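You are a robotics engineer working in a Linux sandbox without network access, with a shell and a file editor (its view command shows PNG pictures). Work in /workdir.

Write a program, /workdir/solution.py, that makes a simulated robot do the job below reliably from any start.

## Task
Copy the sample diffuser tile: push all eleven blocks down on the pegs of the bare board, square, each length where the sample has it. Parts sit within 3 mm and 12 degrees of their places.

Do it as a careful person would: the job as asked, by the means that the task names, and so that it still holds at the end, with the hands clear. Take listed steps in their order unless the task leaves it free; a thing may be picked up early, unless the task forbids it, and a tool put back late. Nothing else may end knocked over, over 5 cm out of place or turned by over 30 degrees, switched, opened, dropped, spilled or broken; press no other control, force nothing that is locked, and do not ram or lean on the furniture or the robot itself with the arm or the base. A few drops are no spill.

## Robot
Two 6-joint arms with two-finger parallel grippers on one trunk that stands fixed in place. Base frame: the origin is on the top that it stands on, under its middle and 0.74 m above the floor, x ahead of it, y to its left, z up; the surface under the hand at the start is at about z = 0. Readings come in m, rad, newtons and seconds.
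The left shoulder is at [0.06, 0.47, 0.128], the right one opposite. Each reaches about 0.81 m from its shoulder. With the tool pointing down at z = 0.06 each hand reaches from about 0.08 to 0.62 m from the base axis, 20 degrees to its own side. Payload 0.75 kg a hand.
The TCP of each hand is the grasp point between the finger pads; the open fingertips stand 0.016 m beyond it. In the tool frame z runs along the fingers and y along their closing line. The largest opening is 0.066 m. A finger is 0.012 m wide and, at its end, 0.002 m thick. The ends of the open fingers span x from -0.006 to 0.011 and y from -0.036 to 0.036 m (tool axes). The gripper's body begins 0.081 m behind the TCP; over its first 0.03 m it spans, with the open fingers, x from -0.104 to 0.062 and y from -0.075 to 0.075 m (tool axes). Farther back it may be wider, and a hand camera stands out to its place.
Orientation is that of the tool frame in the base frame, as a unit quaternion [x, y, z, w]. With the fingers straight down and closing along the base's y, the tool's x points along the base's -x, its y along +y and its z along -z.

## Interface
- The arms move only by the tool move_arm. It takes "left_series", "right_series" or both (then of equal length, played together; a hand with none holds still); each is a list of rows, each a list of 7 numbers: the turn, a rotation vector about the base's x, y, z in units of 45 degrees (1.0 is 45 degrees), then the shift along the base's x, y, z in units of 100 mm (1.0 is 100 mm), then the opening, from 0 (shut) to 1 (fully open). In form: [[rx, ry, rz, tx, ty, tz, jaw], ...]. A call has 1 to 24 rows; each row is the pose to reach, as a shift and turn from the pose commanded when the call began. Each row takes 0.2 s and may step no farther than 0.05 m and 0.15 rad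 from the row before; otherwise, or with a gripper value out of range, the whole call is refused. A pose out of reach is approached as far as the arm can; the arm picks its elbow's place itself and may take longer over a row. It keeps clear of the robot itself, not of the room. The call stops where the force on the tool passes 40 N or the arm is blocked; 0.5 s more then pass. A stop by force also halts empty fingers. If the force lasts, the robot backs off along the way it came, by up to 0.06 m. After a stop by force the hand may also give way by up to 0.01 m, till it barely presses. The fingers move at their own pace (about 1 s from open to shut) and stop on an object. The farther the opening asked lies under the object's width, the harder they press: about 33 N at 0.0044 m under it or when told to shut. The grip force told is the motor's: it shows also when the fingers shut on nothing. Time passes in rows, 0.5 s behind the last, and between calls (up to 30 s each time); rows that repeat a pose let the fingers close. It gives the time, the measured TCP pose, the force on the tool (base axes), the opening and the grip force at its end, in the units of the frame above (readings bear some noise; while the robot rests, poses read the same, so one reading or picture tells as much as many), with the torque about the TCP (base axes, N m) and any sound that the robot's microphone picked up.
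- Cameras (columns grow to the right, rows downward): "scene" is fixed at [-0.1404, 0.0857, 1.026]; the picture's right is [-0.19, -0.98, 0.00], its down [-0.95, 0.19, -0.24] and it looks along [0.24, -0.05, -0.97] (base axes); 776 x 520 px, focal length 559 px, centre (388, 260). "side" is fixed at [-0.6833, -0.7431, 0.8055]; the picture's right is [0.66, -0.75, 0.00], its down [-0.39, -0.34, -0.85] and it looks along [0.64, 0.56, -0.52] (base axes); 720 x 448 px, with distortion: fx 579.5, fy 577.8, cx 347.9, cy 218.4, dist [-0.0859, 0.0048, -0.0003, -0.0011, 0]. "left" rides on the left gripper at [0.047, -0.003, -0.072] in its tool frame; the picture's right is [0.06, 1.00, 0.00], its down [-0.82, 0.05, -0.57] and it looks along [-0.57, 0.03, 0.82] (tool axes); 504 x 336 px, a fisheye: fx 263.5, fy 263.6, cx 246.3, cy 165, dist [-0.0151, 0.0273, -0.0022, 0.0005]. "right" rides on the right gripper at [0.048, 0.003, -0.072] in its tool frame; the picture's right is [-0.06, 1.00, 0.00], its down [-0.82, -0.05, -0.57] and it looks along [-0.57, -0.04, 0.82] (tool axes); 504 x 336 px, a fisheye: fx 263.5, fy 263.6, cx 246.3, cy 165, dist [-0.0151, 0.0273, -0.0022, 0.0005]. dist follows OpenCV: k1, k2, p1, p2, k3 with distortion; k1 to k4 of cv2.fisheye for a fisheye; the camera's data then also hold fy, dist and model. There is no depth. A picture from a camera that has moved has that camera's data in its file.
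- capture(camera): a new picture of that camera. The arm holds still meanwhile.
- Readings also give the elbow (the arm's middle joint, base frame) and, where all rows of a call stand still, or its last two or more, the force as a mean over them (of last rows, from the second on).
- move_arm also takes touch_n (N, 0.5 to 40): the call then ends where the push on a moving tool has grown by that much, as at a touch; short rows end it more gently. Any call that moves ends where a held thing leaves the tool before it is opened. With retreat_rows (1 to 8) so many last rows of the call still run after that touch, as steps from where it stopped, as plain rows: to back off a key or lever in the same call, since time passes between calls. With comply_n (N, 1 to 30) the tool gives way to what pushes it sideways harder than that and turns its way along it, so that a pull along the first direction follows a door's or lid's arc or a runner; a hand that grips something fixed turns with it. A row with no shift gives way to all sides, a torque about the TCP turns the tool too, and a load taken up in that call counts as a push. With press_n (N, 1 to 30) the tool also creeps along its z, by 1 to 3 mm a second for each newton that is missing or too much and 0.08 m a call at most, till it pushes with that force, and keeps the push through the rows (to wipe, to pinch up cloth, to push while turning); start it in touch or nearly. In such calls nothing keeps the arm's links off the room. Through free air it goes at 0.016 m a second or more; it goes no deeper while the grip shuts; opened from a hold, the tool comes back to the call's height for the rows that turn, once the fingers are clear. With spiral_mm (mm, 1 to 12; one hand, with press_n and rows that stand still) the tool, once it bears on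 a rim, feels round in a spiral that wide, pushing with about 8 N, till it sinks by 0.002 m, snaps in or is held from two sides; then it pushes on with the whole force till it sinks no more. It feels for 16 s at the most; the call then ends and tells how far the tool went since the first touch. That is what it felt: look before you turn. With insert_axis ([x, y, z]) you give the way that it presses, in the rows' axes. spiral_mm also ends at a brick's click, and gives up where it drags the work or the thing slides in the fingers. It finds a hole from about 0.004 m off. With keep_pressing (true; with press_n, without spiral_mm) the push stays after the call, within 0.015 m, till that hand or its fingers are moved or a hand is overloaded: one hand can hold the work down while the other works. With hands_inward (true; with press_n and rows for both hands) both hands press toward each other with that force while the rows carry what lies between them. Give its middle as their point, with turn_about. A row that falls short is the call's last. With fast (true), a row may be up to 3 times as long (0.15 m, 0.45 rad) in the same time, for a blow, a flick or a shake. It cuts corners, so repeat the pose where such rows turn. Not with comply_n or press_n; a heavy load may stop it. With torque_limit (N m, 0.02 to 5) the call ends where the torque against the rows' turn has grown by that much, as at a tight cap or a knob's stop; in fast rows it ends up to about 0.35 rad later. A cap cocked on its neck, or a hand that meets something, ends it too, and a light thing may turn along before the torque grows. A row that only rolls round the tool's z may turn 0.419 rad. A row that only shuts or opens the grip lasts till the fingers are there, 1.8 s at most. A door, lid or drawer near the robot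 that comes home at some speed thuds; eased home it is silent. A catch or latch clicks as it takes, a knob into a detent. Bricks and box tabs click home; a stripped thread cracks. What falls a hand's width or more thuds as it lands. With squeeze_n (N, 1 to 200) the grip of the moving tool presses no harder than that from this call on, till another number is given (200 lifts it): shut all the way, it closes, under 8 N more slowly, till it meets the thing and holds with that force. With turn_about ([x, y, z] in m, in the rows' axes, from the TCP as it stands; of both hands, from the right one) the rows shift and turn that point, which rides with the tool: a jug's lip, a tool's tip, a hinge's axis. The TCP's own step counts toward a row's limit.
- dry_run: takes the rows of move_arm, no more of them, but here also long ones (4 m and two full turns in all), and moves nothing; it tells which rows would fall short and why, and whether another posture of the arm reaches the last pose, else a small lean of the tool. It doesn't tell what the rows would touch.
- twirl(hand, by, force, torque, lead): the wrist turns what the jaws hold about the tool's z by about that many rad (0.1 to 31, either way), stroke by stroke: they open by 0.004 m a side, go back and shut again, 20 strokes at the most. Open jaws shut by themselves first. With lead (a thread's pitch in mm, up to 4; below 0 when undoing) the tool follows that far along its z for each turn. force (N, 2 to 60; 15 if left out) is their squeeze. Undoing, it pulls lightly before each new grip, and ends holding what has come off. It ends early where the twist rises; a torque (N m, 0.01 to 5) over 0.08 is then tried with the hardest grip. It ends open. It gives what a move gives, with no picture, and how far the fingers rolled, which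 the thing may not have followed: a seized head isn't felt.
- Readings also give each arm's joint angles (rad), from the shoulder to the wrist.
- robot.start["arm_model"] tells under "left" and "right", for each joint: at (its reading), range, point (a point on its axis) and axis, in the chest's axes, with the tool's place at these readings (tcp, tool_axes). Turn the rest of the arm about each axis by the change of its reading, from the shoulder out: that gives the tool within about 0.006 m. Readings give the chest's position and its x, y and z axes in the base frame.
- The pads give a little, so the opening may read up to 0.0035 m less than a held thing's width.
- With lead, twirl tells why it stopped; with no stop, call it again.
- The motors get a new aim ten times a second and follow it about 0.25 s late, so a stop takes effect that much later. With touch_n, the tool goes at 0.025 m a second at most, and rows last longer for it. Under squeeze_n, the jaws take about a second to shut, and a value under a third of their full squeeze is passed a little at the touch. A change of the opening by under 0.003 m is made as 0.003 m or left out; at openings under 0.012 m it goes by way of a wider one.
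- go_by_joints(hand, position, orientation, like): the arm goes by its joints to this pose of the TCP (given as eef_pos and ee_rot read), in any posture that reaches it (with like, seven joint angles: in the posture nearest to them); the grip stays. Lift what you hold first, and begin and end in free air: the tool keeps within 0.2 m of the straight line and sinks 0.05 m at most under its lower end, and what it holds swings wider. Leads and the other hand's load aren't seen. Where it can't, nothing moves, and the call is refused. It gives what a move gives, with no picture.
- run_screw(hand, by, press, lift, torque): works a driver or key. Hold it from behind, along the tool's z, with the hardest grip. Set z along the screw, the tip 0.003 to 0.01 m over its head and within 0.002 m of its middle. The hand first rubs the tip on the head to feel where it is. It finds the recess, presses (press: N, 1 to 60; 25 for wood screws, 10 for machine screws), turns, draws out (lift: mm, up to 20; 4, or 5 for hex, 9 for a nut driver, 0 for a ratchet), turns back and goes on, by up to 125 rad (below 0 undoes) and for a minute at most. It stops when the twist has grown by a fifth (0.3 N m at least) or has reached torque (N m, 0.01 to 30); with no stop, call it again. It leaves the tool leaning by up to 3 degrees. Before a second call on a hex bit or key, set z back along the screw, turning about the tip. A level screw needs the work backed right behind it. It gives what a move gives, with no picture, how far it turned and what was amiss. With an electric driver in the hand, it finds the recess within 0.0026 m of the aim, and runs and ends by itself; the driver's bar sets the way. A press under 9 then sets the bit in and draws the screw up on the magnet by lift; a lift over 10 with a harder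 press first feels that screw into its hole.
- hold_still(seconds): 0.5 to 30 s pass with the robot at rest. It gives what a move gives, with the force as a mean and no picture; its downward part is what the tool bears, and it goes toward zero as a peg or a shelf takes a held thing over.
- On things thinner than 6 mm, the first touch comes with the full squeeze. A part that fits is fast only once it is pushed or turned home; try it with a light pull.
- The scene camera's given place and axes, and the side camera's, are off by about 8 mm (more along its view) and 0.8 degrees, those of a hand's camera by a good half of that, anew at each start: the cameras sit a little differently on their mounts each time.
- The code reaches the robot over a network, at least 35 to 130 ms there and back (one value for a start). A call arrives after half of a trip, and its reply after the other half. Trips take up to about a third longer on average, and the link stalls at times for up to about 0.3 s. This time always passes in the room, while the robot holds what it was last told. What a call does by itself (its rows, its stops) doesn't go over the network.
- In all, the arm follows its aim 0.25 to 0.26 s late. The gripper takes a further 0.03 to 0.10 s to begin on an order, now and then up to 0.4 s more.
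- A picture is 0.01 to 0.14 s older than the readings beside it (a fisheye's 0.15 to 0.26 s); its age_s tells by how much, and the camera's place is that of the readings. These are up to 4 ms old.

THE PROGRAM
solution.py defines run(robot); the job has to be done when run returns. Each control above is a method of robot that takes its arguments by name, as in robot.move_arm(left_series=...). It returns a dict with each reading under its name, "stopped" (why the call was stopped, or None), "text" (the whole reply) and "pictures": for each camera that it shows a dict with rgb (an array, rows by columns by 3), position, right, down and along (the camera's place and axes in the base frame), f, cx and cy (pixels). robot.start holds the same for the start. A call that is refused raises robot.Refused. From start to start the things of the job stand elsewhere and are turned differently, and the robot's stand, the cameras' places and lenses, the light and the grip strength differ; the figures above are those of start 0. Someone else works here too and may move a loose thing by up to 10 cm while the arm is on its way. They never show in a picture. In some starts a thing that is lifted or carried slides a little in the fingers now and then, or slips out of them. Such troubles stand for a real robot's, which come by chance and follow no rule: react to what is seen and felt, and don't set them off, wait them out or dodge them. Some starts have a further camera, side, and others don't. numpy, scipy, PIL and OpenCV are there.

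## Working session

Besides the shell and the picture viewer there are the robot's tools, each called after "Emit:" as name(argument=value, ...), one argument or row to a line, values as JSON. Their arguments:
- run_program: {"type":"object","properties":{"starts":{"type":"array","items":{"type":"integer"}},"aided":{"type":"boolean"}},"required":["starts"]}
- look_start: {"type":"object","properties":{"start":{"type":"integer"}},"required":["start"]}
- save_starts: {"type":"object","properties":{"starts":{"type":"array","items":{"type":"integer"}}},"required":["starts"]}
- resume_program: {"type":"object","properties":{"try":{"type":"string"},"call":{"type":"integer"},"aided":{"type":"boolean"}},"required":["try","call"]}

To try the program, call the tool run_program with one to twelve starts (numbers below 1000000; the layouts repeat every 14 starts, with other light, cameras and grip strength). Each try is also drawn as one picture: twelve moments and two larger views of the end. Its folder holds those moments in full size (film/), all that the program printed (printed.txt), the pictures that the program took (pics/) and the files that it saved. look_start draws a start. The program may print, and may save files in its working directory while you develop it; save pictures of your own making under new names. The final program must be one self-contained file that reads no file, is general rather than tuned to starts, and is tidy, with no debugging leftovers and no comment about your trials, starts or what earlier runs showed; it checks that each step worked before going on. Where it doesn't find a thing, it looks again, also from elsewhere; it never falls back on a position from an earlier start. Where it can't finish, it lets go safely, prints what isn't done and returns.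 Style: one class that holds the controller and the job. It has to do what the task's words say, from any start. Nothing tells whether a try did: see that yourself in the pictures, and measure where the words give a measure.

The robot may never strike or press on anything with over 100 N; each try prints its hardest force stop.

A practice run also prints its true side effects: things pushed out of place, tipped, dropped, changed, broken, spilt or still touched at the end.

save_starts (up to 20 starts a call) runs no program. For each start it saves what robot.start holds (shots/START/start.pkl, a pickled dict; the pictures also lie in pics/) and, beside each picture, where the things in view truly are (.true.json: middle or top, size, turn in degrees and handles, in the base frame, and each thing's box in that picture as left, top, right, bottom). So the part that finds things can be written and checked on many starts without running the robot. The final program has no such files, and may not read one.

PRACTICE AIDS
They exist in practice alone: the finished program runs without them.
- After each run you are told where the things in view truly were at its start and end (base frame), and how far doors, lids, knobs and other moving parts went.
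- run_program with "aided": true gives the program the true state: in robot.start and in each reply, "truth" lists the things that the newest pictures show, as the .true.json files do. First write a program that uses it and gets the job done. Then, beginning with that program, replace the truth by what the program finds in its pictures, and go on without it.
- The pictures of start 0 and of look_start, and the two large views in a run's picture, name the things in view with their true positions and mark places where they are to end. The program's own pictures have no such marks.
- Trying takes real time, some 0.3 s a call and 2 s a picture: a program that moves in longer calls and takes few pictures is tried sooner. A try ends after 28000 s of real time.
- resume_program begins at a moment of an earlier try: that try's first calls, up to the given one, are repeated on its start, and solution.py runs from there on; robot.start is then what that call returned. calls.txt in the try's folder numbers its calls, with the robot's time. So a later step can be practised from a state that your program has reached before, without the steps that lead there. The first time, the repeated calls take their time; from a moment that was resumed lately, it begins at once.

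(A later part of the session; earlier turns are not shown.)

```bash
cd /workdir; cat src/b_see.py
```

```text
# ---------------------------------------------------------------------------------------------- pictures

def camera_pose(picture):
    return frame([picture['right'], picture['down'], picture['along']], picture['position'])


def project(picture, points):
    """Pixels of points given in the camera's frame; far outside the picture for those behind it."""
    depth = np.maximum(points[..., 2:], 1e-4)
    flat = points[..., :2] / depth
    radius = np.linalg.norm(flat, axis=-1, keepdims=True) + 1e-12
    if picture.get('model') == 'fisheye':
        angle = np.arctan(radius)
        flat = flat / radius * angle * np.polyval([*picture['dist'][::-1], 1], angle ** 2)
    elif picture.get('dist') is not None:
        k1, k2, _, _, k3 = picture['dist']
        flat = flat * np.polyval([k3, k2, k1, 1], np.minimum(radius, 1.2) ** 2)
    return flat * (picture['f'], picture.get('fy', picture['f'])) + (picture['cx'], picture['cy'])


def pixels(view, points):
    return project(view.picture, (points - view.T[:3, 3]) @ view.T[:3, :3])


def sample(image, spots):
    """Interpolated values of an image at any array of pixels."""
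    flat = np.clip(spots, -10, 1e4).astype(np.float32).reshape(-1, 2)
    rows = np.concatenate([flat, np.zeros((512 - len(flat) % 512, 2), np.float32)]).reshape(-1, 512, 2)
    values = cv2.remap(image, rows, None, cv2.INTER_LINEAR, borderMode=cv2.BORDER_CONSTANT)
    return values.reshape(-1, *image.shape[2:])[:len(flat)].reshape(spots.shape[:-1] + image.shape[2:])


def make_view(picture, T, white=None):
    """A picture with the camera's pose and, for each paint, how likely each pixel is to show it."""
    rgb = picture['rgb'].astype(np.float32)
    view = Record(picture=picture, T=T, rgb=cv2.GaussianBlur(rgb, (0, 0), 0.6), clear=np.ones_like(rgb[..., 0]))
    view.clear[:3] = view.clear[-3:] = view.clear[:, :3] = view.clear[:, -3:] = 0
    soft = cv2.GaussianBlur(rgb, (0, 0), 0.9)
    colour = np.log(soft + 5) @ np.float32([[1, 0, 1 / 3], [-1, 1, 1 / 3], [0, -1, 1 / 3]])
    spots = pixels(view, grid(np.arange(-0.06, 0.56, 0.005), np.arange(-0.5, 0.5, 0.005), [0.0]))
    view.white = table_colour(sample(colour, spots)[sample(view.clear, spots) > 0.5], white)
    colour -= view.white

    # Overexposed wood has lost part of its chroma; give it back.
    burnt = np.clip((soft - 232) / 12, 0, 1) * np.clip(colour[..., 1:2] / 0.04 - 1, 0, 1)
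    colour[..., 1] += burnt[..., 1] * np.maximum(0.2 - colour[..., 1], 0)
    colour[..., 0] += burnt[..., 0] * np.maximum(0.5 * colour[..., 1] - colour[..., 0], 0)

    red, yellow, light = cv2.split(colour)
    likeness = {}
    for kind, (r0, y0), (r1, y1), spread, bounds in PAINT:
        along = ((red - r0) * (r1 - r0) + (yellow - y0) * (y1 - y0)) / ((r1 - r0) ** 2 + (y1 - y0) ** 2)
        along = np.clip(along, 0, 1)
        miss = ((red - r0 - along * (r1 - r0)) ** 2 + (yellow - y0 - along * (y1 - y0)) ** 2) / spread ** 2
        miss = 1 + (miss + ((light - np.clip(light, *bounds)) / 0.15) ** 2) / 4
        likeness[kind] = np.maximum(likeness.get(kind, 0), 1 / (miss * miss * miss))
    total = sum(likeness.values()) + 0.03
    view.paint = {kind: value / total for kind, value in likeness.items()}
    return view


def table_colour(colours, known):
    """The commonest nearly grey colour; once that is known, only its brightness is taken anew."""
    if known is not None:
        alike = (np.hypot(*(colours - known)[:, :2].T) < 0.04) & (np.abs(colours[:, 2] - known[2]) < 0.6)
        return np.float32([*known[:2], np.median(colours[alike, 2])]) if alike.sum() > 100 else known
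    colours = colours[colours[:, 2] > np.percentile(colours[:, 2], 90) - 0.8]
    counts, edges, _ = np.histogram2d(colours[:, 0], colours[:, 1], 40, [[-0.25, 0.25]] * 2)
    peak = np.unravel_index(cv2.GaussianBlur(counts, (0, 0), 1.2).argmax(), counts.shape)
    return np.median(colours[np.hypot(*(colours[:, :2] - edges[list(peak)] - 0.006).T) < 0.035], 0)


def cover(view, polygon):
    """Leave a polygon of the picture, and a few pixels round it, out of account."""
    mask = cv2.fillPoly(np.zeros(view.clear.shape, np.uint8), [np.int32(np.round(polygon))], 1)
    free = 1 - cv2.dilate(mask, np.ones((7, 7)))
    view.clear = view.clear * free
    view.paint = {kind: value * free for kind, value in view.paint.items()}


def finger_line(opening, side, places):
    """Points along a finger's outline; whole numbers among the places are its corners."""
    points = np.stack([np.interp(places, np.arange(len(FINGER)), column) for column in FINGER.T], 1)
    return (points - (0, opening / 2, 0)) * (1, side, 1)


def calibrate_mount(pictures, mount, opening):
    """The hand camera's true pose in the tool frame, from where the dark fingers appear."""
    brightest = np.max([picture['rgb'].max(2) for picture in pictures], 0).astype(np.float32)
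    light = np.log(cv2.GaussianBlur(brightest, (0, 0), 0.7) + 10)
    places = np.r_[2:16, 24:30] / 8 + 1 / 16
    points, ahead = (apply(invert(mount), np.concatenate([finger_line(opening, side, places + lead)
                                                          for side in (1, -1)])) for lead in (0, 0.01))
    along = project(pictures[0], ahead) - project(pictures[0], points)
    outward = along[:, ::-1] * (1, -1) / np.linalg.norm(along, axis=1, keepdims=True)
    outward[:len(places)] *= -1
    best = np.zeros(3)
    for step, span in ((0.002, 5), (0.0005, 2), (0.0001, 1)):
        shifts = best + step * grid(*[np.arange(-9, 10)] * 3).reshape(-1, 3)
        spots = project(pictures[0], points + shifts[:, None])
        contrast = sample(light, spots + span * outward) - sample(light, spots - span * outward)
        best = shifts[np.clip(contrast, -0.8, 0.8).mean(1).argmax()]
    return mount @ pose(-best)


# ------------------------------------------------------------------------------- finding things by colour

def votes(view, kind, points):
    """Near 1 where points show this paint, near -1 where they show the table, else (or unseen) near 0."""
    paint = sum(view.paint[part] for part in BLENDS.get(kind, [kind]))
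    return sample(paint - view.paint['table'], pixels(view, points))


def footprints(view, kind, size, known, most, step=0.002):
    """Scores (2 at best) and poses of the likeliest places, off the known bodies, for a box like this."""
    half = np.array(size[:2]) / 2
    soft = 0.003 + 0.08 * half.min()
    feet = grid(*[np.arange(low - 0.1, high + 0.1, step) for low, high in TABLE], [0.0])[:, :, 0]
    levels = size[2] * np.linspace(0.05, 0.95, 2 + int(size[2] / 0.03))
    filled = np.min([votes(view, kind, feet + level * UP) for level in levels], 0)
    reach = int((np.hypot(*half) + 3 * soft) / step)
    window = grid(*[step * np.arange(-reach, reach + 1)] * 2)
    period = np.pi / 2 if size[0] == size[1] else np.pi
    yaws = np.arange(-period / 2, period / 2, soft / half.max() * 0.8)
    scores = []
    for yaw in yaws:
        beyond = (np.abs(window @ on_table(0, 0, yaw)[:2, :2]) - half).max(-1) / soft
        core, ring = np.clip(-beyond, 0, 1) * (beyond > -4), np.clip(beyond, 0, 1) * (beyond < 2.6)
        inner, outer = (cv2.filter2D(filled, -1, np.float32(part / part.sum())) for part in (core, ring))
        scores.append(inner - outer - 0.5 * np.abs(inner + outer))
    scores = np.array(scores)
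    best, found = np.where(vacant(feet, known, 0.6 * half.min()), scores.max(0), np.float32(-2)), []
    for _ in range(most):
        i, j = np.unravel_index(best.argmax(), best.shape)
        found.append((best[i, j], on_table(*feet[i, j, :2], yaws[scores[:, i, j].argmax()])))
        cv2.circle(best, (int(j), int(i)), int(1.6 * half.min() / step), -2, -1)
    return found


def rim_votes(view, body, inset, motions=np.eye(4)):
    """Votes for a ring of columns just within a body's sides (beyond them for a negative inset)."""
    size = body.high - body.low - (2 * inset, 2 * inset, 0)
    feet = grid(*[np.linspace(-s / 2, s / 2, 3 + int(s / 0.04)) for s in size[:2]], [0.0])[:, :, 0]
    feet = np.concatenate([feet[0], feet[-1], feet[1:-1, 0], feet[1:-1, -1]])
    ends = [apply(motions @ body.T, feet + part * size[2] * UP) for part in (0.1, 0.9)]
    return np.minimum(*[votes(view, body.kind, points) for points in ends])


def best_slide(view, bodies, shift, turn=0):
    """The slide over the table, within this shift and turn, that best matches the bodies' colours."""
    steps = np.arange(-shift, shift + 1e-4, 0.003)
    changes = grid(steps, steps, [0], [0], [0], np.arange(-turn, turn + 1, 5) * DEGREE).reshape(-1, 6)
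    motions = shifted(np.eye(4), changes, middle(bodies[0]))
    score = -2 * ((changes[:, :2] / shift) ** 2).sum(1)
    for body in bodies:
        score += rim_votes(view, body, 0.004, motions).sum(1) - rim_votes(view, body, -0.005, motions).sum(1)
    return motions[score.argmax()]


def read_tile(views, T):
    """The block on each cell of a tile at pose T that explains the pictures best, and how well."""
    kinds = list(LENGTH)
    plate, depths, paints = box('beige', PLATE, T), [], []
    probes = apply(T, grid(*[np.arange(-0.09, 0.09, 0.008)] * 2, np.arange(0.01, 0.13, 0.022)).reshape(-1, 3))
    for view in views:
        eye = view.T[:3, 3]
        depths.append([[hits(block(kind, T @ pose(cell)), eye, probes - eye) for kind in kinds] for cell in CELLS]
                      + [[hits(plate, eye, probes - eye)] * len(kinds)])
        paints.append([sample(view.paint[kind], pixels(view, probes)) for kind in kinds + ['table']])
    depths, paints = np.concatenate(depths, -1), np.concatenate(paints, -1)
    gain = paints[:-1] - paints[-1]

    def merit(choice):
        depth = depths[np.arange(len(choice)), choice]
        seen = gain[choice[depth.argmin(0)], np.arange(depth.shape[1])]
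        return (seen - 0.3 * paints.sum(0))[np.isfinite(depth.min(0))].sum()

    choice = np.zeros(len(CELLS) + 1, int)
    for cell in list(range(len(CELLS)))[::-1] * 3:
        trials = [np.where(np.arange(len(choice)) == cell, k, choice) for k in range(len(kinds))]
        choice = max(trials, key=merit)
    blocks = [block(kinds[k], T @ pose(cell)) for k, cell in zip(choice, CELLS)]
    return merit(choice) - merit(0 * choice), [plate] + blocks


def find_sample(view, known):
    """The plate and the blocks of the finished tile."""
    tiles = []
    for (_, T), turn in itertools.product(footprints(view, 'kit', PLATE, known, 2, 0.004), (0, np.pi / 2)):
        T = on_table(*T[:2, 3], wrapped(yaw_of(T) + turn, np.pi))
        tile = [box('beige', PLATE, best_slide(view, [box('kit', PLATE, T)], 0.045, 20) @ T)]
        for _ in range(2):
            tile = read_tile([view], tile[0].T)[1]
            edges = fit(view, tile, [(tile, middle(tile[0]), spread(0.01, yaw=8))])
        tiles.append((read_tile([view], tile[0].T)[0] * share(edges.found) ** 2, tile))
    return max(tiles, key=lambda pair: pair[0])[1]


def peg_shade(view, board):
    """For each cell, how much the picture varies where a peg would stand."""
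    ring = PEG_RADIUS * grid([-1.3, -0.6, 0, 0.6, 1.3], [-1.3, -0.6, 0, 0.6, 1.3], [0, 1, 2]).reshape(-1, 3)
    spots = pixels(view, apply(board.T, CELLS[:, None] + ring))
    light, clear = np.log(sample(view.rgb, spots) + 10), sample(view.clear, spots).min(1)
    return np.where(clear > 0.9, light.std(1).sum(1), 0.2)


def find_sign(view, pattern, known):
    """The steps of a stair that encloses the sign which shows this pattern; none if it isn't seen."""
    places = grid(*[np.arange(low, high, 0.008) for low, high in TABLE], [0.0]).reshape(-1, 3)
    places = places[vacant(places, known, 0.06)]
    best, T = 0.35, None
    for yaw in np.arange(-60, 61, 8) * DEGREE:
        cells = zip(pattern, apply(on_table(0, 0, yaw), SIGN_CELLS))
        score = np.mean([votes(view, kind, places + cell) for kind, cell in cells], 0)
        if score.max() > best:
            best, T = score.max(), on_table(*places[score.argmax(), :2], yaw)
    return [box('card', (depth, SIGN_WIDTH, height), T @ pose((x, 0, 0)))
            for x, depth, height in SIGN_STEPS if T is not None]


# ------------------------------------------------------------------------------- measuring things by edges

def outline(body, view, spacing):
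    """Points on the edges and peg feet that face the camera: body frame, direction, peg number or -1."""
    eye, focal = apply(invert(body.T), [view.T[:3, 3]])[0], view.picture['f']
    bounds, rows = np.array([body.low, body.high]), [np.zeros((0, 7))]
    for k, a, b in itertools.product(range(3), (0, 1), (0, 1)):
        i, j = (k + 1) % 3, (k + 2) % 3
        if (eye[i] > bounds[a, i]) == a or (eye[j] > bounds[b, j]) == b:
            ends = bounds.copy()
            ends[:, i], ends[:, j] = bounds[a, i], bounds[b, j]
            rays = (ends - eye) / np.linalg.norm(ends - eye, axis=1, keepdims=True)
            count = int(focal * np.linalg.norm(rays[0] - rays[1]) / spacing)
            points = ends[0] + np.outer(np.arange(count) + 0.5, ends[1] - ends[0]) / max(count, 1)
            rows.append(np.c_[points, np.tile([*np.eye(3)[k], -1], (count, 1))])
    for peg in body.pegs:
        to_eye = eye - CELLS[peg]
        radius = focal * PEG_RADIUS / np.linalg.norm(to_eye)
        if radius > 3.5:
            arc = np.arctan2(to_eye[1], to_eye[0]) + np.linspace(-1.4, 1.4, int(3 * radius / spacing) + 2)
            out = np.c_[np.cos(arc), np.sin(arc), 0 * arc]
            rows.append(np.c_[CELLS[peg] + PEG_RADIUS * out, np.cross(UP, out), np.full(len(arc), peg)])
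    rows = np.concatenate(rows)
    return rows[:, :3], rows[:, 3:6], rows[:, 6].astype(int)


def find_edges(view, bodies, reach):
    """For points on the visible edges of the bodies: the likeliest places across them, within reach."""
    eye = view.T[:3, 3]
    parts = [outline(body, view, 3.0 if reach < 5 else 5.0) for body in bodies]
    owner = np.concatenate([np.full(len(part[0]), i) for i, part in enumerate(parts)])
    local, along, peg = (np.concatenate(column) for column in zip(*parts))
    poses = np.array([body.T for body in bodies])[owner]
    points = apply(poses, local[:, None])[:, 0]
    along = (poses[:, :3, :3] @ along[..., None])[..., 0]
    spots = pixels(view, points)
    seen = sample(view.clear, spots) > 0.9
    seen[seen] = np.min([hits(body, eye, points[seen] - eye) for body in bodies], 0) > 0.995
    owner, local, along, peg, points, spots = (a[seen] for a in (owner, local, along, peg, points, spots))

    tangent = pixels(view, points + 1e-4 * along) - spots
    tangent /= np.linalg.norm(tangent, axis=1, keepdims=True) + 1e-12
    normal = tangent[:, ::-1] * (1, -1)
    offsets = np.arange(-reach - 1, reach + 1.01, 0.5)
    line = spots[:, None] + offsets[:, None] * normal[:, None]
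    profile = sum(sample(view.rgb, line + k * tangent[:, None]) for k in (-1, 0, 1)) / 3
    line, light = line[:, 2:-2], profile[:, 1:-1].mean(2)
    slope = np.linalg.norm(profile[:, 2:] - profile[:, :-2], axis=2)
    before, here, after = slope[:, :-2], slope[:, 1:-1], slope[:, 2:]
    peak = (here > before) & (here >= after)
    place = offsets[2:-2] + 0.25 * (before - after) / np.where(peak, before - 2 * here + after, -1)
    strength = here ** 2 / (light[:, 1:-1] + 10)
    weight = peak * (strength > 0.09) * strength / (strength + 0.5) * sample(view.clear, line)
    weight[peg >= 0] *= (light[:, 2:] < light[:, :-2])[peg >= 0]

    # An edge counts for more where the paints on its two sides are those that the map predicts.
    across = np.cross(along, points - eye)
    across *= np.linalg.norm(points - eye, axis=1, keepdims=True) / view.picture['f'] / (
        np.linalg.norm(across, axis=1, keepdims=True) + 1e-12)
    across *= np.sign(((pixels(view, points + across) - spots) * normal).sum(1, keepdims=True))
    kinds = np.array([body.kind for body in bodies])
    for side in (-2.5, 2.5):
        depth = np.array([hits(body, eye, points + side * across - eye) for body in bodies])
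        on_body = np.isfinite(depth.min(0))
        expected = np.where(on_body, kinds[depth.argmin(0)], kinds[owner])
        for kind in set(kinds):
            these = (expected == kind) & (peg < 0)
            match = sample(view.paint[kind], line[these] + side * normal[these, None])
            weight[these] *= np.where(on_body[these, None], np.clip(2 * match, 0.05, 1), 1 - 0.8 * match)
    best = np.argsort(-weight, 1)[:, :4]
    return Record(owner=owner, local=local, peg=peg, spots=spots, normal=normal,
                  place=np.take_along_axis(place, best, 1), weight=np.take_along_axis(weight, best, 1))


def fit(view, bodies, groups, reaches=(12, 6, 3, 2)):
    """Move groups of bodies, or the camera, till the bodies' edges lie on those in the picture.

    A group is its members (None for the camera), the point that it turns about, and how far it is
    expected to shift and turn. Returns the edge points, marked by whether an edge was found on them, and
    notes with each body what share of its points that holds for.
    """
    first = [body.T for body in bodies], view.T
    change = np.zeros((len(groups), 6))
    prior = np.concatenate([1 / np.maximum(spread, 1e-7) ** 2 for _, _, spread in groups])
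    members = [None if group is None else [bodies.index(body) for body in group] for group, _, _ in groups]
    for reach in reaches:
        edges = find_edges(view, bodies, reach)
        for blur in np.geomspace(0.6 * reach, max(0.45, 0.17 * reach), 4):
            points = apply(np.array([body.T for body in bodies])[edges.owner], edges.local[:, None])[:, 0]
            moved = [((pixels(view, points + step) - edges.spots) * edges.normal).sum(1)
                     for step in np.r_[np.zeros((1, 3)), 1e-5 * np.eye(3)]]
            slope = (np.stack(moved[1:], 1) - moved[0][:, None]) / 1e-5
            J = np.concatenate([np.c_[slope, np.cross(points - pivot, slope)]
                                * (-1 if group is None else np.isin(edges.owner, group)[:, None])
                                for group, (_, pivot, _) in zip(members, groups)], 1)
            miss = edges.place - moved[0][:, None]
            belief = edges.weight * np.exp(-0.5 * (miss / blur) ** 2)
            total = belief.sum(1)
            weighted = J.T * total / (total + 0.08) / (2 * blur) ** 2
            pull = weighted @ ((belief * miss).sum(1) / (total + 1e-9)) - prior * change.ravel()
            change += np.linalg.solve(weighted @ J + np.diag(prior), pull).reshape(-1, 6)
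            poses, view.T = list(first[0]), first[1]
            for group, (_, pivot, _), step in zip(members, groups, change):
                motion = shifted(np.eye(4), step, pivot)
                if group is None:
                    view.T = motion @ view.T
                for i in group or ():
                    poses[i] = motion @ poses[i]
            for body, T in zip(bodies, poses):
                body.T = T
    edges.found = total > 0.06
    for i, body in enumerate(bodies):
        body.seen = edges.found[edges.owner == i].sum() / max((edges.owner == i).sum(), 16)
    return edges


def share(found):
    return found.sum() / max(len(found), 30)


def spread(shift=0.0, rise=0.0, tilt=0.0, yaw=0.0):
    return np.array([shift, shift, rise, tilt * DEGREE, tilt * DEGREE, yaw * DEGREE])
```

```bash
cd /workdir; cat src/c_job.py src/d_look.py
```

```text
# --------------------------------------------------------------------------------------------- the robot

class TileBuilder:
    """The controller of both arms and the job. A step that fails raises RuntimeError and is tried anew."""

    def __init__(self, robot):
        self.robot = robot
        self.arms = [self.make_arm('left', 1), self.make_arm('right', -1)]
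        self.take_readings(robot.start)
        self.scene = Record(T=camera_pose(robot.start['pictures']['scene']), white=None)
        self.board = None
        self.pattern, self.seated = {}, {}  # by cell: the length that belongs there, the block that is there
        self.loose, self.scenery = [], []

    def make_arm(self, name, side):
        start = self.robot.start
        model, chest = start['arm_model'][name], frame(start['chest axes'], start['chest position'])
        at, limits, points, axes = (np.array(model[key])[JOINTS] for key in ('at', 'range', 'point', 'axis'))
        home = chest @ frame(model['tool_axes'], model['tcp'])
        mount = invert(home) @ camera_pose(start['pictures'][name])
        return Record(name=name, side=side, at=at, limits=limits, points=apply(chest, points), home=home,
                      axes=axes @ chest[:3, :3].T / np.linalg.norm(axes, axis=1, keepdims=True),
                      told_mount=mount, mount=None, white=None, jaw=1.0, held=None, grip=None,
                      aim=at, friction=np.c_[0 * PLAY, PLAY], sightings=[],
                      doubt=np.array([np.diag([0.008 ** 2, (0.3 * play) ** 2]) for play in PLAY]))

    # ----------------------------------------------------------------------------------------- moving

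    def take_readings(self, reply):
        for arm in self.arms:
            arm.q = np.array(reply[arm.name + '_joint angles'])[JOINTS]
            arm.opening = reply[arm.name + '_gripper_width']
            arm.force = np.array(reply[arm.name + '_contact_force'])

    def misreading(self, arm, q):
        """By how much the true joint angles exceed their readings near q, as the pictures have shown."""
        if not arm.sightings:
            return 0 * q
        places, errors = (np.array(column) for column in zip(*arm.sightings))
        apart = (((np.vstack([q, places[-1]])[:, None] - places) * (1, 1, 1, 1, 1, 0.3)) ** 2).sum(2)
        weights = 1 / (apart + 0.2 ** 2) ** 2
        usual = weights @ errors / weights.sum(1, keepdims=True)
        return usual[:-1] + (errors[-1] - usual[-1]) * np.exp(-apart[:-1, -1:] / 0.4 ** 2)

    def joints(self, arm):
        return arm.q + self.misreading(arm, arm.q[None])[0]

    def tool(self, arm):
        """Where the tool truly is."""
        return forward(arm, self.joints(arm)[None])[0][0]

    def rows(self, arm, aims):
        poses = forward(arm, np.vstack([arm.aim, aims]))[0]
        change = gap(poses[1:], poses[0])
        rows = np.c_[change[:, 3:] / (np.pi / 4), 10 * change[:, :3], np.full(len(change), arm.jaw)]
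        return {arm.name + '_series': rows.tolist()}

    def play(self, arm, aims, **options):
        """Command a series of joint aims. Returns whether the series ran to its end."""
        for first in range(0, len(aims), 24):
            reply = self.robot.move_arm(**self.rows(arm, aims[first:first + 24]), **options)
            self.take_readings(reply)
            arm.aim = aims[first:first + 24][-1]
            whole = not reply['stopped'] and 'out of reach' not in reply['text']
            if reply['stopped']:
                arm.aim = arm.q
            elif not whole:
                self.reset_aim(arm)
            if arm.held and arm.opening < 0.8 * SIDE:
                self.loose.append(arm.held)
                arm.held = None
                raise RuntimeError('the block slipped out of the hand')
            if not whole:
                return False
        return True

    def reset_aim(self, arm):
        """Command a known pose just above the present one, for the rows that follow to count from."""
        T = raised(forward(arm, arm.q[None])[0], 0.01)
        arm.aim = inverse(arm, T, arm.q)[0][0]
        self.take_readings(self.robot.go_by_joints(
            hand=arm.name, position=T[0, :3, 3].tolist(), like=np.insert(arm.aim, 2, 0).tolist(),
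            orientation=Rotation.from_matrix(T[0, :3, :3]).as_quat().tolist()))

    def follow(self, arm, path, free=True):
        """Take the joint readings along a path, aiming beyond it by the lag that friction causes."""
        lag, way, aims = arm.aim - arm.q, np.zeros(6), []
        for step, q in zip(np.diff(np.vstack([arm.q, path]), axis=0), path):
            moving = np.minimum(np.abs(step) / 0.001, 1)
            way += moving * (np.sign(step) - way)
            lag = lag + moving * (arm.friction[:, 0] + np.sign(step) * arm.friction[:, 1] - lag)
            aims.append(q + lag)
        arm.doubt[:, 0, 0] += (0.01 * np.linalg.norm(path[-1] - arm.q)) ** 2 + (0.3 * SCATTER) ** 2
        if not self.play(arm, np.array(aims + aims[-1:])):
            raise RuntimeError(f'the {arm.name} arm was stopped on its way')
        for j in np.flatnonzero(free & (np.abs(way) > 0.9)):
            h = np.array([1, way[j]])
            gain = arm.doubt[j] @ h / (h @ arm.doubt[j] @ h + SCATTER[j] ** 2)
            arm.friction[j] += gain * (arm.aim[j] - arm.q[j] - h @ arm.friction[j])
            arm.doubt[j] -= np.outer(gain, h @ arm.doubt[j])

    def readings_for(self, arm, poses):
        """The joint readings that put the true tool at these poses, in steps as short as rows."""
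        poses = in_steps(np.concatenate([self.tool(arm)[None], poses]))
        path = [self.joints(arm)]
        for T in poses:
            q, reached = inverse(arm, T[None], path[-1])
            if not reached[0]:
                raise RuntimeError(f'the way is out of reach of the {arm.name} arm')
            path.append(q[0])
        return path[1:] - self.misreading(arm, np.array(path[1:]))

    def glide(self, arm, *poses):
        self.follow(arm, self.readings_for(arm, np.array(poses)))

    def nudge(self, arm, goal, point, slack, free=True):
        """A small move toward a tool pose, by just those joints that gain more than their scatter costs.

        The slack tells what errors matter, in the turn and in the place of the given point.
        """
        (T,), (J,) = forward(arm, self.joints(arm)[None])
        lever, wanted = point - T[:3, 3], gap(goal, T)
        J[:3] += np.cross(J[3:].T, lever).T
        wanted[:3] += np.cross(wanted[3:], lever)
        J, wanted = J / slack[:, None], wanted / slack
        steps = []
        for used in itertools.product((0, 1), repeat=6):
            step = np.linalg.lstsq(J * used, wanted, rcond=None)[0]
            steps.append((((J @ step - wanted) ** 2).sum() + ((J * used * SCATTER) ** 2).sum(), step))
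        step = min(steps[1:], key=lambda pair: pair[0])[1]
        count = 1 + int(np.abs(step).max() / 0.04)
        self.follow(arm, arm.q + np.outer(np.arange(1, count + 1) / count, step), free)

    def set_opening(self, arm, opening):
        arm.jaw = opening / FULL_OPENING
        self.play(arm, np.array([arm.aim] * 3))

    def bodies(self):
        return self.tile() + self.loose + self.scenery

    def tile(self):
        return [self.board, *self.seated.values()] if self.board else []

    def route(self, arm, start, goal, load=None, without=None, clearance=0.018):
        """Tool poses from start to goal that pass round the mast and low over all else, with a load."""
        ends = inverse(arm, np.array([start, goal]))[0]
        points = gripper_points(FULL_OPENING)
        if load is not None:
            points = np.concatenate([points, load])
        along = np.linspace(0, 1, 41)[:, None]
        poses = forward(arm, ends[0] + along * (ends[1] - ends[0]))[0]
        straight = start[:3, 3] + along * (goal[:3, 3] - start[:3, 3])
        away = straight * (1, 1, 0) + (0.03, 0, 0)
        for bulge in (0, 0.03, 0.06, 0.1):
            poses[:, :3, 3] = straight + bulge * np.sin(np.pi * along) * away / np.linalg.norm(
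                away, axis=1, keepdims=True)
            room = mast_distance(apply(poses, points)).min(1)
            if room.min() >= min(room[0], room[-1], 0.07) - 0.003:
                break
        places = apply(poses, points)
        lack = (relief([b for b in self.bodies() if b is not without], clearance)(places) - places[..., 2]).max(1)
        needed = maximum_filter1d(poses[:, 2, 3] + lack + clearance, 5)
        height = np.maximum(poses[:, 2, 3], needed)
        poses[:, 2, 3] = np.minimum(np.maximum.accumulate(height), np.maximum.accumulate(height[::-1])[::-1])
        return np.concatenate([poses, [goal]])

    def travel(self, arm, goal):
        for other in self.arms:
            if other is not arm:
                self.park(other)
        load = apply(arm.grip @ invert(arm.held.T), corners(arm.held)) if arm.held else None
        self.glide(arm, *self.route(arm, self.tool(arm), goal, load))

    def park(self, arm):
        rest = pose(REST * (1, arm.side, 1)) @ DOWN
        if np.linalg.norm(gap(rest, self.tool(arm))[:3]) > 0.05:
            self.glide(arm, *self.route(arm, self.tool(arm), rest))

    # ---------------------------------------------------------------------------------------- looking

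    def capture(self, camera):
        return self.robot.capture(camera=camera)['pictures'][camera]

    def locate(self, view, doubt, reaches, slide):
        """Fit the camera and the map to a picture; if they match badly, begin again from the best slide."""
        tile, bodies = self.tile(), self.tile() + self.loose
        groups = [([body], middle(body), spread(0.0002, yaw=1)) for body in tile[1:]]
        groups += [([body], middle(body), spread(0.003, yaw=4)) for body in self.loose]
        groups += [(tile, middle(self.board), spread(0.001, yaw=0.4)), (None, view.T[:3, 3], doubt)]
        before, camera, best = [body.T for body in bodies], view.T, None
        for wide in (False, True):
            for body, T in zip(bodies, before):
                body.T = T
            view.T = camera
            if wide:
                view.T = invert(best_slide(view, bodies, slide)) @ camera
            edges = fit(view, bodies, groups, (16, 10, 6, 3, 2) if wide else reaches)
            if best is None or share(edges.found) > share(best[0].found) + 0.05:
                best = edges, view.T, [(body.T, body.seen) for body in bodies]
            if share(edges.found) > 0.75:
                break
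        view.edges, view.T, results = best
        view.match = share(view.edges.found)
        for body, old, (new, body.seen) in zip(bodies, before, results):
            body.T = new if view.match > 0.45 and (body.seen > 0.55 or body in tile) else old
        for cell, body in self.seated.items():
            body.T = on_table(*apply(self.board.T, CELLS)[cell, :2], yaw_of(body.T)) @ pose(PLATE[2] * UP)

    def look(self, arm):
        """Take a hand picture. It corrects the hand's pose, the map and the hold on the block."""
        picture = self.capture(arm.name)
        arm.q = inverse(arm, (camera_pose(picture) @ invert(arm.told_mount))[None], arm.q)[0][0]
        if arm.mount is None:
            arm.mount = calibrate_mount([picture, self.robot.start['pictures'][arm.name]], arm.told_mount,
                                        arm.opening)
        whole = make_view(picture, self.tool(arm) @ arm.mount, arm.white)
        arm.white = whole.white
        for side in (1, -1):
            line = finger_line(arm.opening, side, np.arange(0, len(FINGER) - 0.9, 0.25))
            cover(whole, project(picture, apply(invert(arm.mount), line)))
        view = Record(**vars(whole))
        if arm.held:
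            arm.held.T = self.tool(arm) @ arm.grip
            spots = pixels(view, apply(arm.held.T, outline(arm.held, view, 8)[0]))
            cover(view, cv2.convexHull(np.float32(spots))[:, 0])
        moved = np.linalg.norm(arm.q - arm.sightings[-1][0]) if arm.sightings else 1
        doubt = min(1, 0.15 + 2 * moved) * spread(0.01, 0.008, 2.5, 2.5)
        self.locate(view, doubt, (16, 10, 6, 3, 2) if moved > 0.1 else (6, 3, 2), 0.02 if arm.sightings else 0.06)
        if view.match > 0.45:
            true = inverse(arm, (view.T @ invert(arm.mount))[None], self.joints(arm))[0][0]
            arm.sightings = [old for old in arm.sightings if np.linalg.norm(old[0] - arm.q) > 0.1]
            arm.sightings.append((arm.q, true - arm.q))
        if arm.held:
            whole.T = self.tool(arm) @ arm.mount
            self.measure_hold(arm, whole)
        return view

    def measure_hold(self, arm, view):
        tool, block_ = self.tool(arm), arm.held
        pads = apply(tool, [PAD * UP])[0]
        for doubt, reaches in ((1, (5, 3, 2)), (5, (20, 12, 6, 3, 2))):
            block_.T = tool @ arm.grip
            fit(view, self.tile() + self.loose + [block_], [([block_], pads, doubt * spread(0.001, 0.001, 1, 1))],
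                reaches)
            if block_.seen > 0.8:
                break
        if block_.seen > 0.5:
            arm.grip = invert(tool) @ block_.T

    def overview(self):
        """The scene camera's view, with the arms out of the way."""
        for arm in self.arms:
            self.park(arm)
        view = make_view(self.capture('scene'), self.scene.T, self.scene.white)
        self.scene.white = view.white
        return view

    def take_stock(self, view):
        """Strike blocks off the map where a picture shows bare table, and add those that it shows anew."""
        self.loose = [body for body in self.loose if rim_votes(view, body, 0.006).mean() > -0.3]
        found = [(score, block(kind, T)) for kind, length in LENGTH.items()
                 for score, T in footprints(view, kind, (SIDE, SIDE, length), self.bodies(), 6) if score > 0.7]
        for _, body in sorted(found, key=lambda pair: -pair[0]):
            if vacant(middle(body), self.bodies(), 0.014):
                fit(view, self.tile() + self.loose + [body], [([body], middle(body), spread(0.004, yaw=15))],
                    (8, 4, 2, 2))
                if body.seen > 0.6 and rim_votes(view, body, 0.005).mean() > 0.3:
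                    self.loose.append(body)

    def lacking(self):
        """The lengths of which fewer blocks are known than the sample has."""
        known = [body.kind for body in self.loose + list(self.seated.values()) + [arm.held for arm in self.arms]
                 if body]
        return [kind for kind in LENGTH if known.count(kind) < list(self.pattern.values()).count(kind)]

    def search(self):
        """Look for blocks from close by, first where the mast's head hides the table."""
        for (x, y, yaw), arm in itertools.product(((0.06, 0.29, -90), (0.2, 0.3, -60), (0.22, 0.2, 150),
                                                   (0.2, 0.3, 20)), self.arms[::-1]):
            if not self.lacking():
                return
            self.travel(arm, pose((x, y * arm.side, 0.24), yaw * arm.side * DEGREE * UP) @ DOWN)
            self.take_stock(self.look(arm))

    def survey(self):
        """Map the board, the blocks and the things about them, and read the sample."""
        overview = self.overview()
        score, T = footprints(overview, 'beige', PLATE, [], 1, 0.003)[0]
        if score < 0.6:
            raise RuntimeError('the bare board is not to be seen')
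        self.board, self.loose = box('beige', PLATE, T), []
        fit(overview, [self.board], [([self.board], middle(self.board), spread(0.005, yaw=5))])
        sample_tile = find_sample(overview, [self.board])
        self.scenery = sample_tile + find_sign(overview, [body.kind for body in sample_tile[1:]],
                                               [self.board] + sample_tile)
        score, T = footprints(overview, 'card', CARTON, self.bodies(), 1, 0.005)[0]
        if score > 0.6:
            self.scenery.append(box('card', CARTON, T))
        self.take_stock(overview)

        self.board.pegs = list(range(len(CELLS)))
        views, shade = [], np.zeros(len(CELLS))
        for arm in self.arms:
            self.travel(arm, pose(self.board.T[:3, 3] + (-0.01, 0.03 * arm.side, 0.2), (0, 12 * DEGREE, 0)) @ DOWN)
            views.append(self.look(arm))
            if views[-1].match < 0.45:
                raise RuntimeError('the hand does not see the board')
            shade += peg_shade(views[-1], self.board)
        self.board.pegs.remove(shade.argmin())

        for view in [overview] + views:
            fit(view, sample_tile, [(None, middle(sample_tile[0]), spread(0.005, 0.002, 0.3, 2))])
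        kinds = [body.kind for body in read_tile([overview] + views, sample_tile[0].T)[1][1:]]
        if LENGTH[kinds[shade.argmin()]] > LENGTH[kinds[::-1][shade.argmin()]]:
            kinds.reverse()
        self.pattern = {cell: kinds[cell] for cell in self.board.pegs}
        self.search()
```

```bash
cd /workdir; cat src/e_work.py dev/dbg.py dev/dbg2.py
```

```text
    # --------------------------------------------------------------------------------------- planning

    def rate(self, arm, poses, others, margin, lift):
        """What speaks against each tool pose; infinite if it is out of reach or too near to something."""
        q, reached = inverse(arm, poses)
        high, reached_high = inverse(arm, raised(poses, lift), q)
        points = apply(poses, gripper_points(OPENING))
        tight, roomy = ((points[..., 2] - relief(others, room)(points)).min(1) for room in (margin, margin + 0.008))
        mast = np.minimum(*[mast_distance(points + height * UP).min(1) for height in (0, lift)])
        cost = (4 * np.maximum(0.8 - np.minimum(q[:, 2], high[:, 2]), 0) + 100 * np.maximum(0.05 - mast, 0)
                + 200 * np.clip(0.008 - roomy, 0, 0.01) + 0.2 * np.abs(q[:, 5]))
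        return np.where(reached & reached_high & (tight > 0.002) & (mast > 0.005), cost, np.inf)

    def moves(self, body, targets):
        """For each target pose of a block, the ways to get it there, cheapest first."""
        others = [other for other in self.bodies() if other is not body]
        lift = max([LENGTH[other.kind] for other in self.seated.values()] + [0.03]) + 0.02
        ways = [[] for _ in targets]
        for arm, (pitch, cost) in itertools.product(self.arms, PITCHES):
            holds = hold_on(body.kind, pitch)
            picks = self.rate(arm, body.T @ holds, others, 0.005, 0.07)
            places = self.rate(arm, (targets[:, None] @ holds).reshape(-1, 4, 4), others, 0.001, lift).reshape(-1, 4)
            for n, i, j in np.argwhere(np.isfinite(picks[:, None] + places[:, None, :])):
                ways[n].append(Record(cost=cost + picks[i] + places[n, j], arm=arm, block=body, hold=holds[i],
                                      target=targets[n] @ holds[j] @ invert(holds[i])))
        return [sorted(options, key=lambda move: move.cost) for options in ways]

    def possible(self, move):
        """Whether the robot agrees that it can make the whole move."""
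        arm, here = move.arm, self.tool(move.arm)
        pick, place = move.block.T @ move.hold, move.target @ move.hold
        load = apply(invert(move.hold) @ invert(move.block.T), corners(move.block))
        try:
            path = self.readings_for(arm, np.concatenate([self.route(arm, here, pick, without=move.block),
                                                          self.route(arm, pick, place, load, move.block)]))
        except RuntimeError:
            return False
        lowest = int(np.linalg.norm(forward(arm, path)[0][:, :3, 3] - pick[:3, 3], axis=1).argmin())
        chosen = np.unique(np.r_[np.linspace(0, len(path) - 1, 23).round().astype(int), lowest])
        return 'every row is in reach' in self.robot.dry_run(**self.rows(arm, path[chosen]))['text']

    def next_move(self):
        """The best move for a block of the shortest length that is still to be seated, and its cell."""
        kind = min((kind for cell, kind in self.pattern.items() if cell not in self.seated), key=LENGTH.get)
        cells = [cell for cell in self.pattern if self.pattern[cell] == kind and cell not in self.seated]
        blocks = [body for body in self.loose if body.kind == kind]
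        if not blocks:
            raise RuntimeError(f'no {kind} block is to be seen')
        ways = [self.moves(body, self.board.T @ pose(CELLS[cells])) for body in blocks]
        for _ in range(12):
            costs = np.array([[options[0].cost if options else 99 for options in row] for row in ways])
            i, j = min(zip(*linear_sum_assignment(costs)), key=lambda pair: costs[pair])
            if not ways[i][j]:
                break
            move = ways[i][j].pop(0)
            if self.possible(move):
                return move, cells[j]
        raise RuntimeError(f'no {kind} block can be brought to its place')

    # ---------------------------------------------------------------------------------------- the job

    def pick(self, arm, body, hold):
        """Grip a block, with the tool at the given pose in the block's frame."""
        arm.jaw = OPENING / FULL_OPENING
        self.travel(arm, raised(body.T @ hold, 0.07))
        for _ in range(8):
            view = self.look(arm)
            if body.seen < 0.55:
                self.take_stock(view)
                raise RuntimeError(f'the {body.kind} block is not where it was')
            goal = body.T @ hold
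            error = gap(self.tool(arm), goal)
            off, tilt = np.linalg.norm(error[:2]), np.linalg.norm(error[3:])
            if off < 0.002 and abs(error[2]) < 0.0015 and tilt < 1.5 * DEGREE:
                break
            if error[2] < 0.006:
                self.nudge(arm, goal, goal[:3, 3], spread(0.001, 0.0007, 0.7, 0.7))
            else:
                ready = error[2] < 0.04 and off < 0.005 and tilt < 4 * DEGREE
                self.glide(arm, raised(goal, 0 if ready else 0.03))
        if off > 0.005 or abs(error[2]) > 0.004:
            raise RuntimeError(f'the hand does not get round the {body.kind} block')
        self.set_opening(arm, 0)
        if abs(arm.opening - SIDE) > 0.004:
            self.set_opening(arm, OPENING)
            raise RuntimeError(f'the grip on the {body.kind} block failed')
        self.loose.remove(body)
        arm.held, arm.grip = body, invert(self.tool(arm)) @ body.T

    def offset(self, arm, cell):
        """The held block's place and tilt, and its turn from square, as seen from a cell."""
        T = invert(self.board.T @ pose(CELLS[cell])) @ self.tool(arm) @ arm.grip
        return Record(place=T[:2, 3], height=T[2, 3], tilt=np.linalg.norm(T[:2, 2]), yaw=wrapped(yaw_of(T)), T=T)

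    def steer(self, arm, cell, height, free=True):
        """Move the held block's foot to this height over a cell, upright and square."""
        now = self.offset(arm, cell)
        goal = self.board.T @ pose(CELLS[cell] + height * UP, (yaw_of(now.T) - now.yaw) * UP)
        foot = (self.tool(arm) @ arm.grip)[:3, 3]
        self.nudge(arm, goal @ invert(arm.grip), foot, spread(0.0004, 0.0015, 0.6, 0.3), free)

    def lower(self, arm, cell):
        """Bring the held block down between its neighbours onto its peg, lining it up above each."""
        near = [LENGTH[body.kind] for other, body in self.seated.items()
                if np.linalg.norm(CELLS[other] - CELLS[cell]) < 1.6 * SIDE]
        tries = 0
        for _ in range(45):
            if self.look(arm).match < 0.45:
                raise RuntimeError('the board is not where it was')
            now = self.offset(arm, cell)
            off = np.linalg.norm(now.place)
            gates = [top for top in near + [PEG_HEIGHT] if top < now.height + 0.002]
            if not gates or (max(gates) == PEG_HEIGHT and tries > 5):
                return
            above = now.height - max(gates)
            allowed = 0.0006 if max(gates) == PEG_HEIGHT else 0.001
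            lined_up = off < allowed + 0.0001 * tries and abs(now.yaw) < 0.8 * DEGREE and now.tilt < 1.5 * DEGREE
            if above > 0.007:
                step, tries = 0.03 if max(gates) == max(near + [PEG_HEIGHT]) else 0.009, 0
                self.steer(arm, cell, max(now.height - step, max(gates) + 0.003))
            elif lined_up:
                tries += 1
                self.steer(arm, cell, max(gates) - 0.005, free=False)
            else:
                tries += 1
                self.steer(arm, cell, max(gates) + 0.003)
        raise RuntimeError('the block does not go down between its neighbours')

    def press_home(self, arm, cell):
        """Push the held block down on its peg, feeling for the hole if it stands on the peg's top."""
        for _ in range(3):
            now = self.offset(arm, cell)
            feel = {'spiral_mm': 4} if now.height > PEG_HEIGHT - 0.0025 else {}
            self.play(arm, np.array([arm.aim] * 10), press_n=20, insert_axis=[0, 0, -1], **feel)
            arm.aim = arm.q
            self.look(arm)
            now = self.offset(arm, cell)
            if now.height < 0.0015 and np.linalg.norm(now.place) < 0.003:
                return
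            self.steer(arm, cell, PEG_HEIGHT + 0.004, free=False)
            self.lower(arm, cell)
        raise RuntimeError('the block does not go down on its peg')

    def seat(self, arm, cell, target):
        body = arm.held
        top = max([LENGTH[other.kind] for other in self.seated.values()] + [PEG_HEIGHT])
        self.travel(arm, raised(target, top + 0.02) @ invert(arm.grip))
        self.lower(arm, cell)
        self.press_home(arm, cell)
        for _ in range(3):
            now = self.offset(arm, cell)
            if abs(now.yaw) < 0.8 * DEGREE:
                break
            self.steer(arm, cell, 0, free=False)
            self.look(arm)
        arm.held = None
        self.set_opening(arm, OPENING)
        self.seated[cell] = body
        self.board.pegs.remove(cell)
        self.glide(arm, raised(self.tool(arm), 0.05))
        self.look(arm)

    def clear_hands(self):
        """Take the hands from where they start, over the things, to where they hide nothing."""
        for arm in self.arms:
            self.reset_aim(arm)
            here = self.tool(arm)
            way = [pose((0.24, here[1, 3] + 0.03 * arm.side, 0.25)) @ DOWN, pose(REST * (1, arm.side, 1)) @ DOWN]
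            lifted = raised(here, max(0.245 - here[2, 3], 0))
            self.glide(arm, *[lifted] * int(inverse(arm, lifted[None])[1][0]), *way)

    def build(self):
        self.clear_hands()
        self.survey()
        for _ in range(16):
            if len(self.seated) == len(self.pattern):
                break
            try:
                move, cell = self.next_move()
                self.pick(move.arm, move.block, move.hold)
                self.seat(move.arm, cell, move.target)
            except RuntimeError as trouble:
                print('Trouble:', trouble)
                if any(arm.held for arm in self.arms):
                    raise
                view = self.overview()
                self.locate(view, spread(0.01, 0.01, 1, 1), (8, 4, 2), 0.03)
                self.scene.T = view.T
                self.take_stock(view)
                self.search()
        for arm in self.arms:
            self.park(arm)


def run(robot):
    TileBuilder(robot).build()

# ======================================================================= development only
import pickle, time, traceback
np.set_printoptions(precision=2, suppress=True, linewidth=220)
U = np.array([1e3, 1e3, 1e3, 57.3, 57.3, 57.3])
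TRACE = open('trace.txt', 'w')
def note(*a):
    print(*a, file=TRACE, flush=True)

class Proxy:
    def __init__(s, robot):
        s.r = robot; s.start = robot.start; s.Refused = robot.Refused; s.log = [('start', {}, robot.start)]; s.n = 0
        s.truth = robot.start.get('truth')
    def __getattr__(s, name):
        def call(**kw):
            try:
                rep = getattr(s.r, name)(**kw)
            except s.r.Refused as e:
                note('REFUSED', name, e); raise
            s.n += 1
            s.log.append((name, kw, rep))
            if rep.get('truth'): s.truth = rep['truth']
            if rep.get('stopped'): note(s.n, 'STOPPED', rep['stopped'])
            extra = [l for l in rep['text'].split('\n') if not l.startswith(('clock', 'left_', 'right_', 'chest', 'taken', 'stops so far', 'stopped in', 'truth')) and 'joints allow' not in l and 'every row is in reach' not in l]
            if extra: note(s.n, name, extra)
            return rep
        return call

def true_bodies(truth):
    B = []
    for t in truth:
        if 'board' in t['name']:
            B.insert(0, box('beige', PLATE, on_table(*t['centre'][:2], wrapped(np.radians(t['yaw'] + 90), np.pi))))
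        if 'block' in t['name'] and t['tilt'] < 5:
            kind = [k for k, l in LENGTH.items() if abs(l - t['size'][2]) < .002]
            if kind: B.append(block(kind[0], on_table(*t['centre'][:2], np.radians(t['yaw']))))
    return B

def draw(view, bodies, scale=2):
    im = cv2.resize(view.picture['rgb'][..., ::-1], None, fx=scale, fy=scale, interpolation=cv2.INTER_CUBIC)
    if not bodies: return im
    bodies = [Record(**{**vars(b), 'kind': 'beige' if b.kind == 'card' else b.kind}) for b in bodies]
    v = Record(**vars(view)); e = fit(v, bodies, [(None, v.T[:3, 3], spread())], (2,))
    for p, f in zip(e.spots, e.found):
        cv2.circle(im, tuple(int(x) for x in np.round(((p + .5) * scale - .5) * 16)), 16, (0, 255, 0) if f else (0, 0, 255), -1, cv2.LINE_AA, 4)
    return im

def plain(x):
    if isinstance(x, Record): return {'_r': {k: plain(v) for k, v in vars(x).items() if k != 'tag'}}
    if isinstance(x, dict): return {k: plain(v) for k, v in x.items()}
    if isinstance(x, list): return [plain(v) for v in x]
    return x

def unplain(x):
    if isinstance(x, dict) and '_r' in x: return Record(tag=object(), **{k: unplain(v) for k, v in x['_r'].items()})
    if isinstance(x, dict): return {k: unplain(v) for k, v in x.items()}
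    if isinstance(x, list): return [unplain(v) for v in x]
    return x

class Dev(TileBuilder):
    states = {}
    def state(s): return plain({k: v for k, v in vars(s).items() if k not in ('robot', 'cell', 'whole')})
    def look(s, arm):
        s.states[s.robot.n + 1] = s.state()
        t = time.process_time(); v = super().look(arm); t = time.process_time() - t
        E = gap(s.tool(arm), forward(arm, arm.q[None])[0][0]) * U
        txt = ''
        if arm.held and getattr(s, 'cell', None) is not None:
            o = s.offset(arm, s.cell)
            txt = 'off %s z %.1f tilt %.1f yaw %.1f | held %.2f foot %s' % (o.place * 1e3, o.height * 1e3, o.tilt * 57.3, o.yaw * 57.3, arm.held.seen, arm.grip[:3, 3] * 1e3)
        elif getattr(s, 'aimed', None):
            b, h = s.aimed; txt = 'pick err %s seen %.2f' % (gap(s.tool(arm), b.T @ h) * U, b.seen)
        note(s.robot.n, arm.name[0], 'm %.2f/%d' % (v.match, len(v.edges.found)), 'E', E.round(1), txt, 'F', arm.force.round(), '%.1fs' % t)
        im = draw(v, s.tile() + s.loose)
        if arm.held:
            v2 = Record(**vars(v)); v2.T = s.tool(arm) @ arm.mount
            for p in pixels(v2, apply(s.tool(arm) @ arm.grip, outline(arm.held, v2, 4)[0])):
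                cv2.circle(im, tuple(int(x) for x in np.round(((p + .5) * 2 - .5) * 16)), 16, (255, 0, 255), -1, cv2.LINE_AA, 4)
        cv2.imwrite('f%03d.jpg' % s.robot.n, im)
        return v
    def take_stock(s, view):
        super().take_stock(view)
        note(s.robot.n, 'stock', [(b.kind[:2], *(middle(b) * 1e3).round().astype(int).tolist()) for b in s.loose])
        cv2.imwrite('s%03d.jpg' % s.robot.n, draw(view, s.bodies()))
    def survey(s):
        super().survey()
        note('pattern', ' '.join(s.pattern.get(c, '-')[:2] for c in range(12)), 'scenery', len(s.scenery), 'mounts', [(a.mount - a.told_mount)[:3, 3] * 1e3 for a in s.arms])
    def next_move(s):
        t = time.process_time(); m, c = super().next_move()
        note('== move', m.arm.name, m.block.kind, m.block.T[:2, 3] * 1e3, 'cell', c, 'cost %.1f' % m.cost, 'pitch %.0f' % np.degrees(np.arccos(-m.hold[2, 2])), '%.1fs' % (time.process_time() - t))
        return m, c
    def pick(s, arm, body, hold):
        s.aimed = (body, hold); s.cell = None
        try: super().pick(arm, body, hold)
        finally: s.aimed = None
        note(s.robot.n, 'gripped', arm.opening, s.robot.log[-1][2][arm.name + '_grip_force'])
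    def seat(s, arm, cell, *a):
        s.cell = cell; super().seat(arm, cell, *a)
        note(s.robot.n, 'seated', cell, 'seen %.2f' % s.seated[cell].seen, 'friction', arm.friction.T.ravel() * 1e3)

import builtins
def print(*a, **k):
    if 'file' not in k: note(*a)
    builtins.print(*a, **k)

def run(robot):
    r = Proxy(robot); j = Dev(r)
    try:
        j.build()
    except Exception:
        note(traceback.format_exc()); builtins.print(traceback.format_exc()[-600:])
    finally:
        pickle.dump(dict(log=r.log, states=j.states, end=j.state()), open('log.pkl', 'wb'))
```

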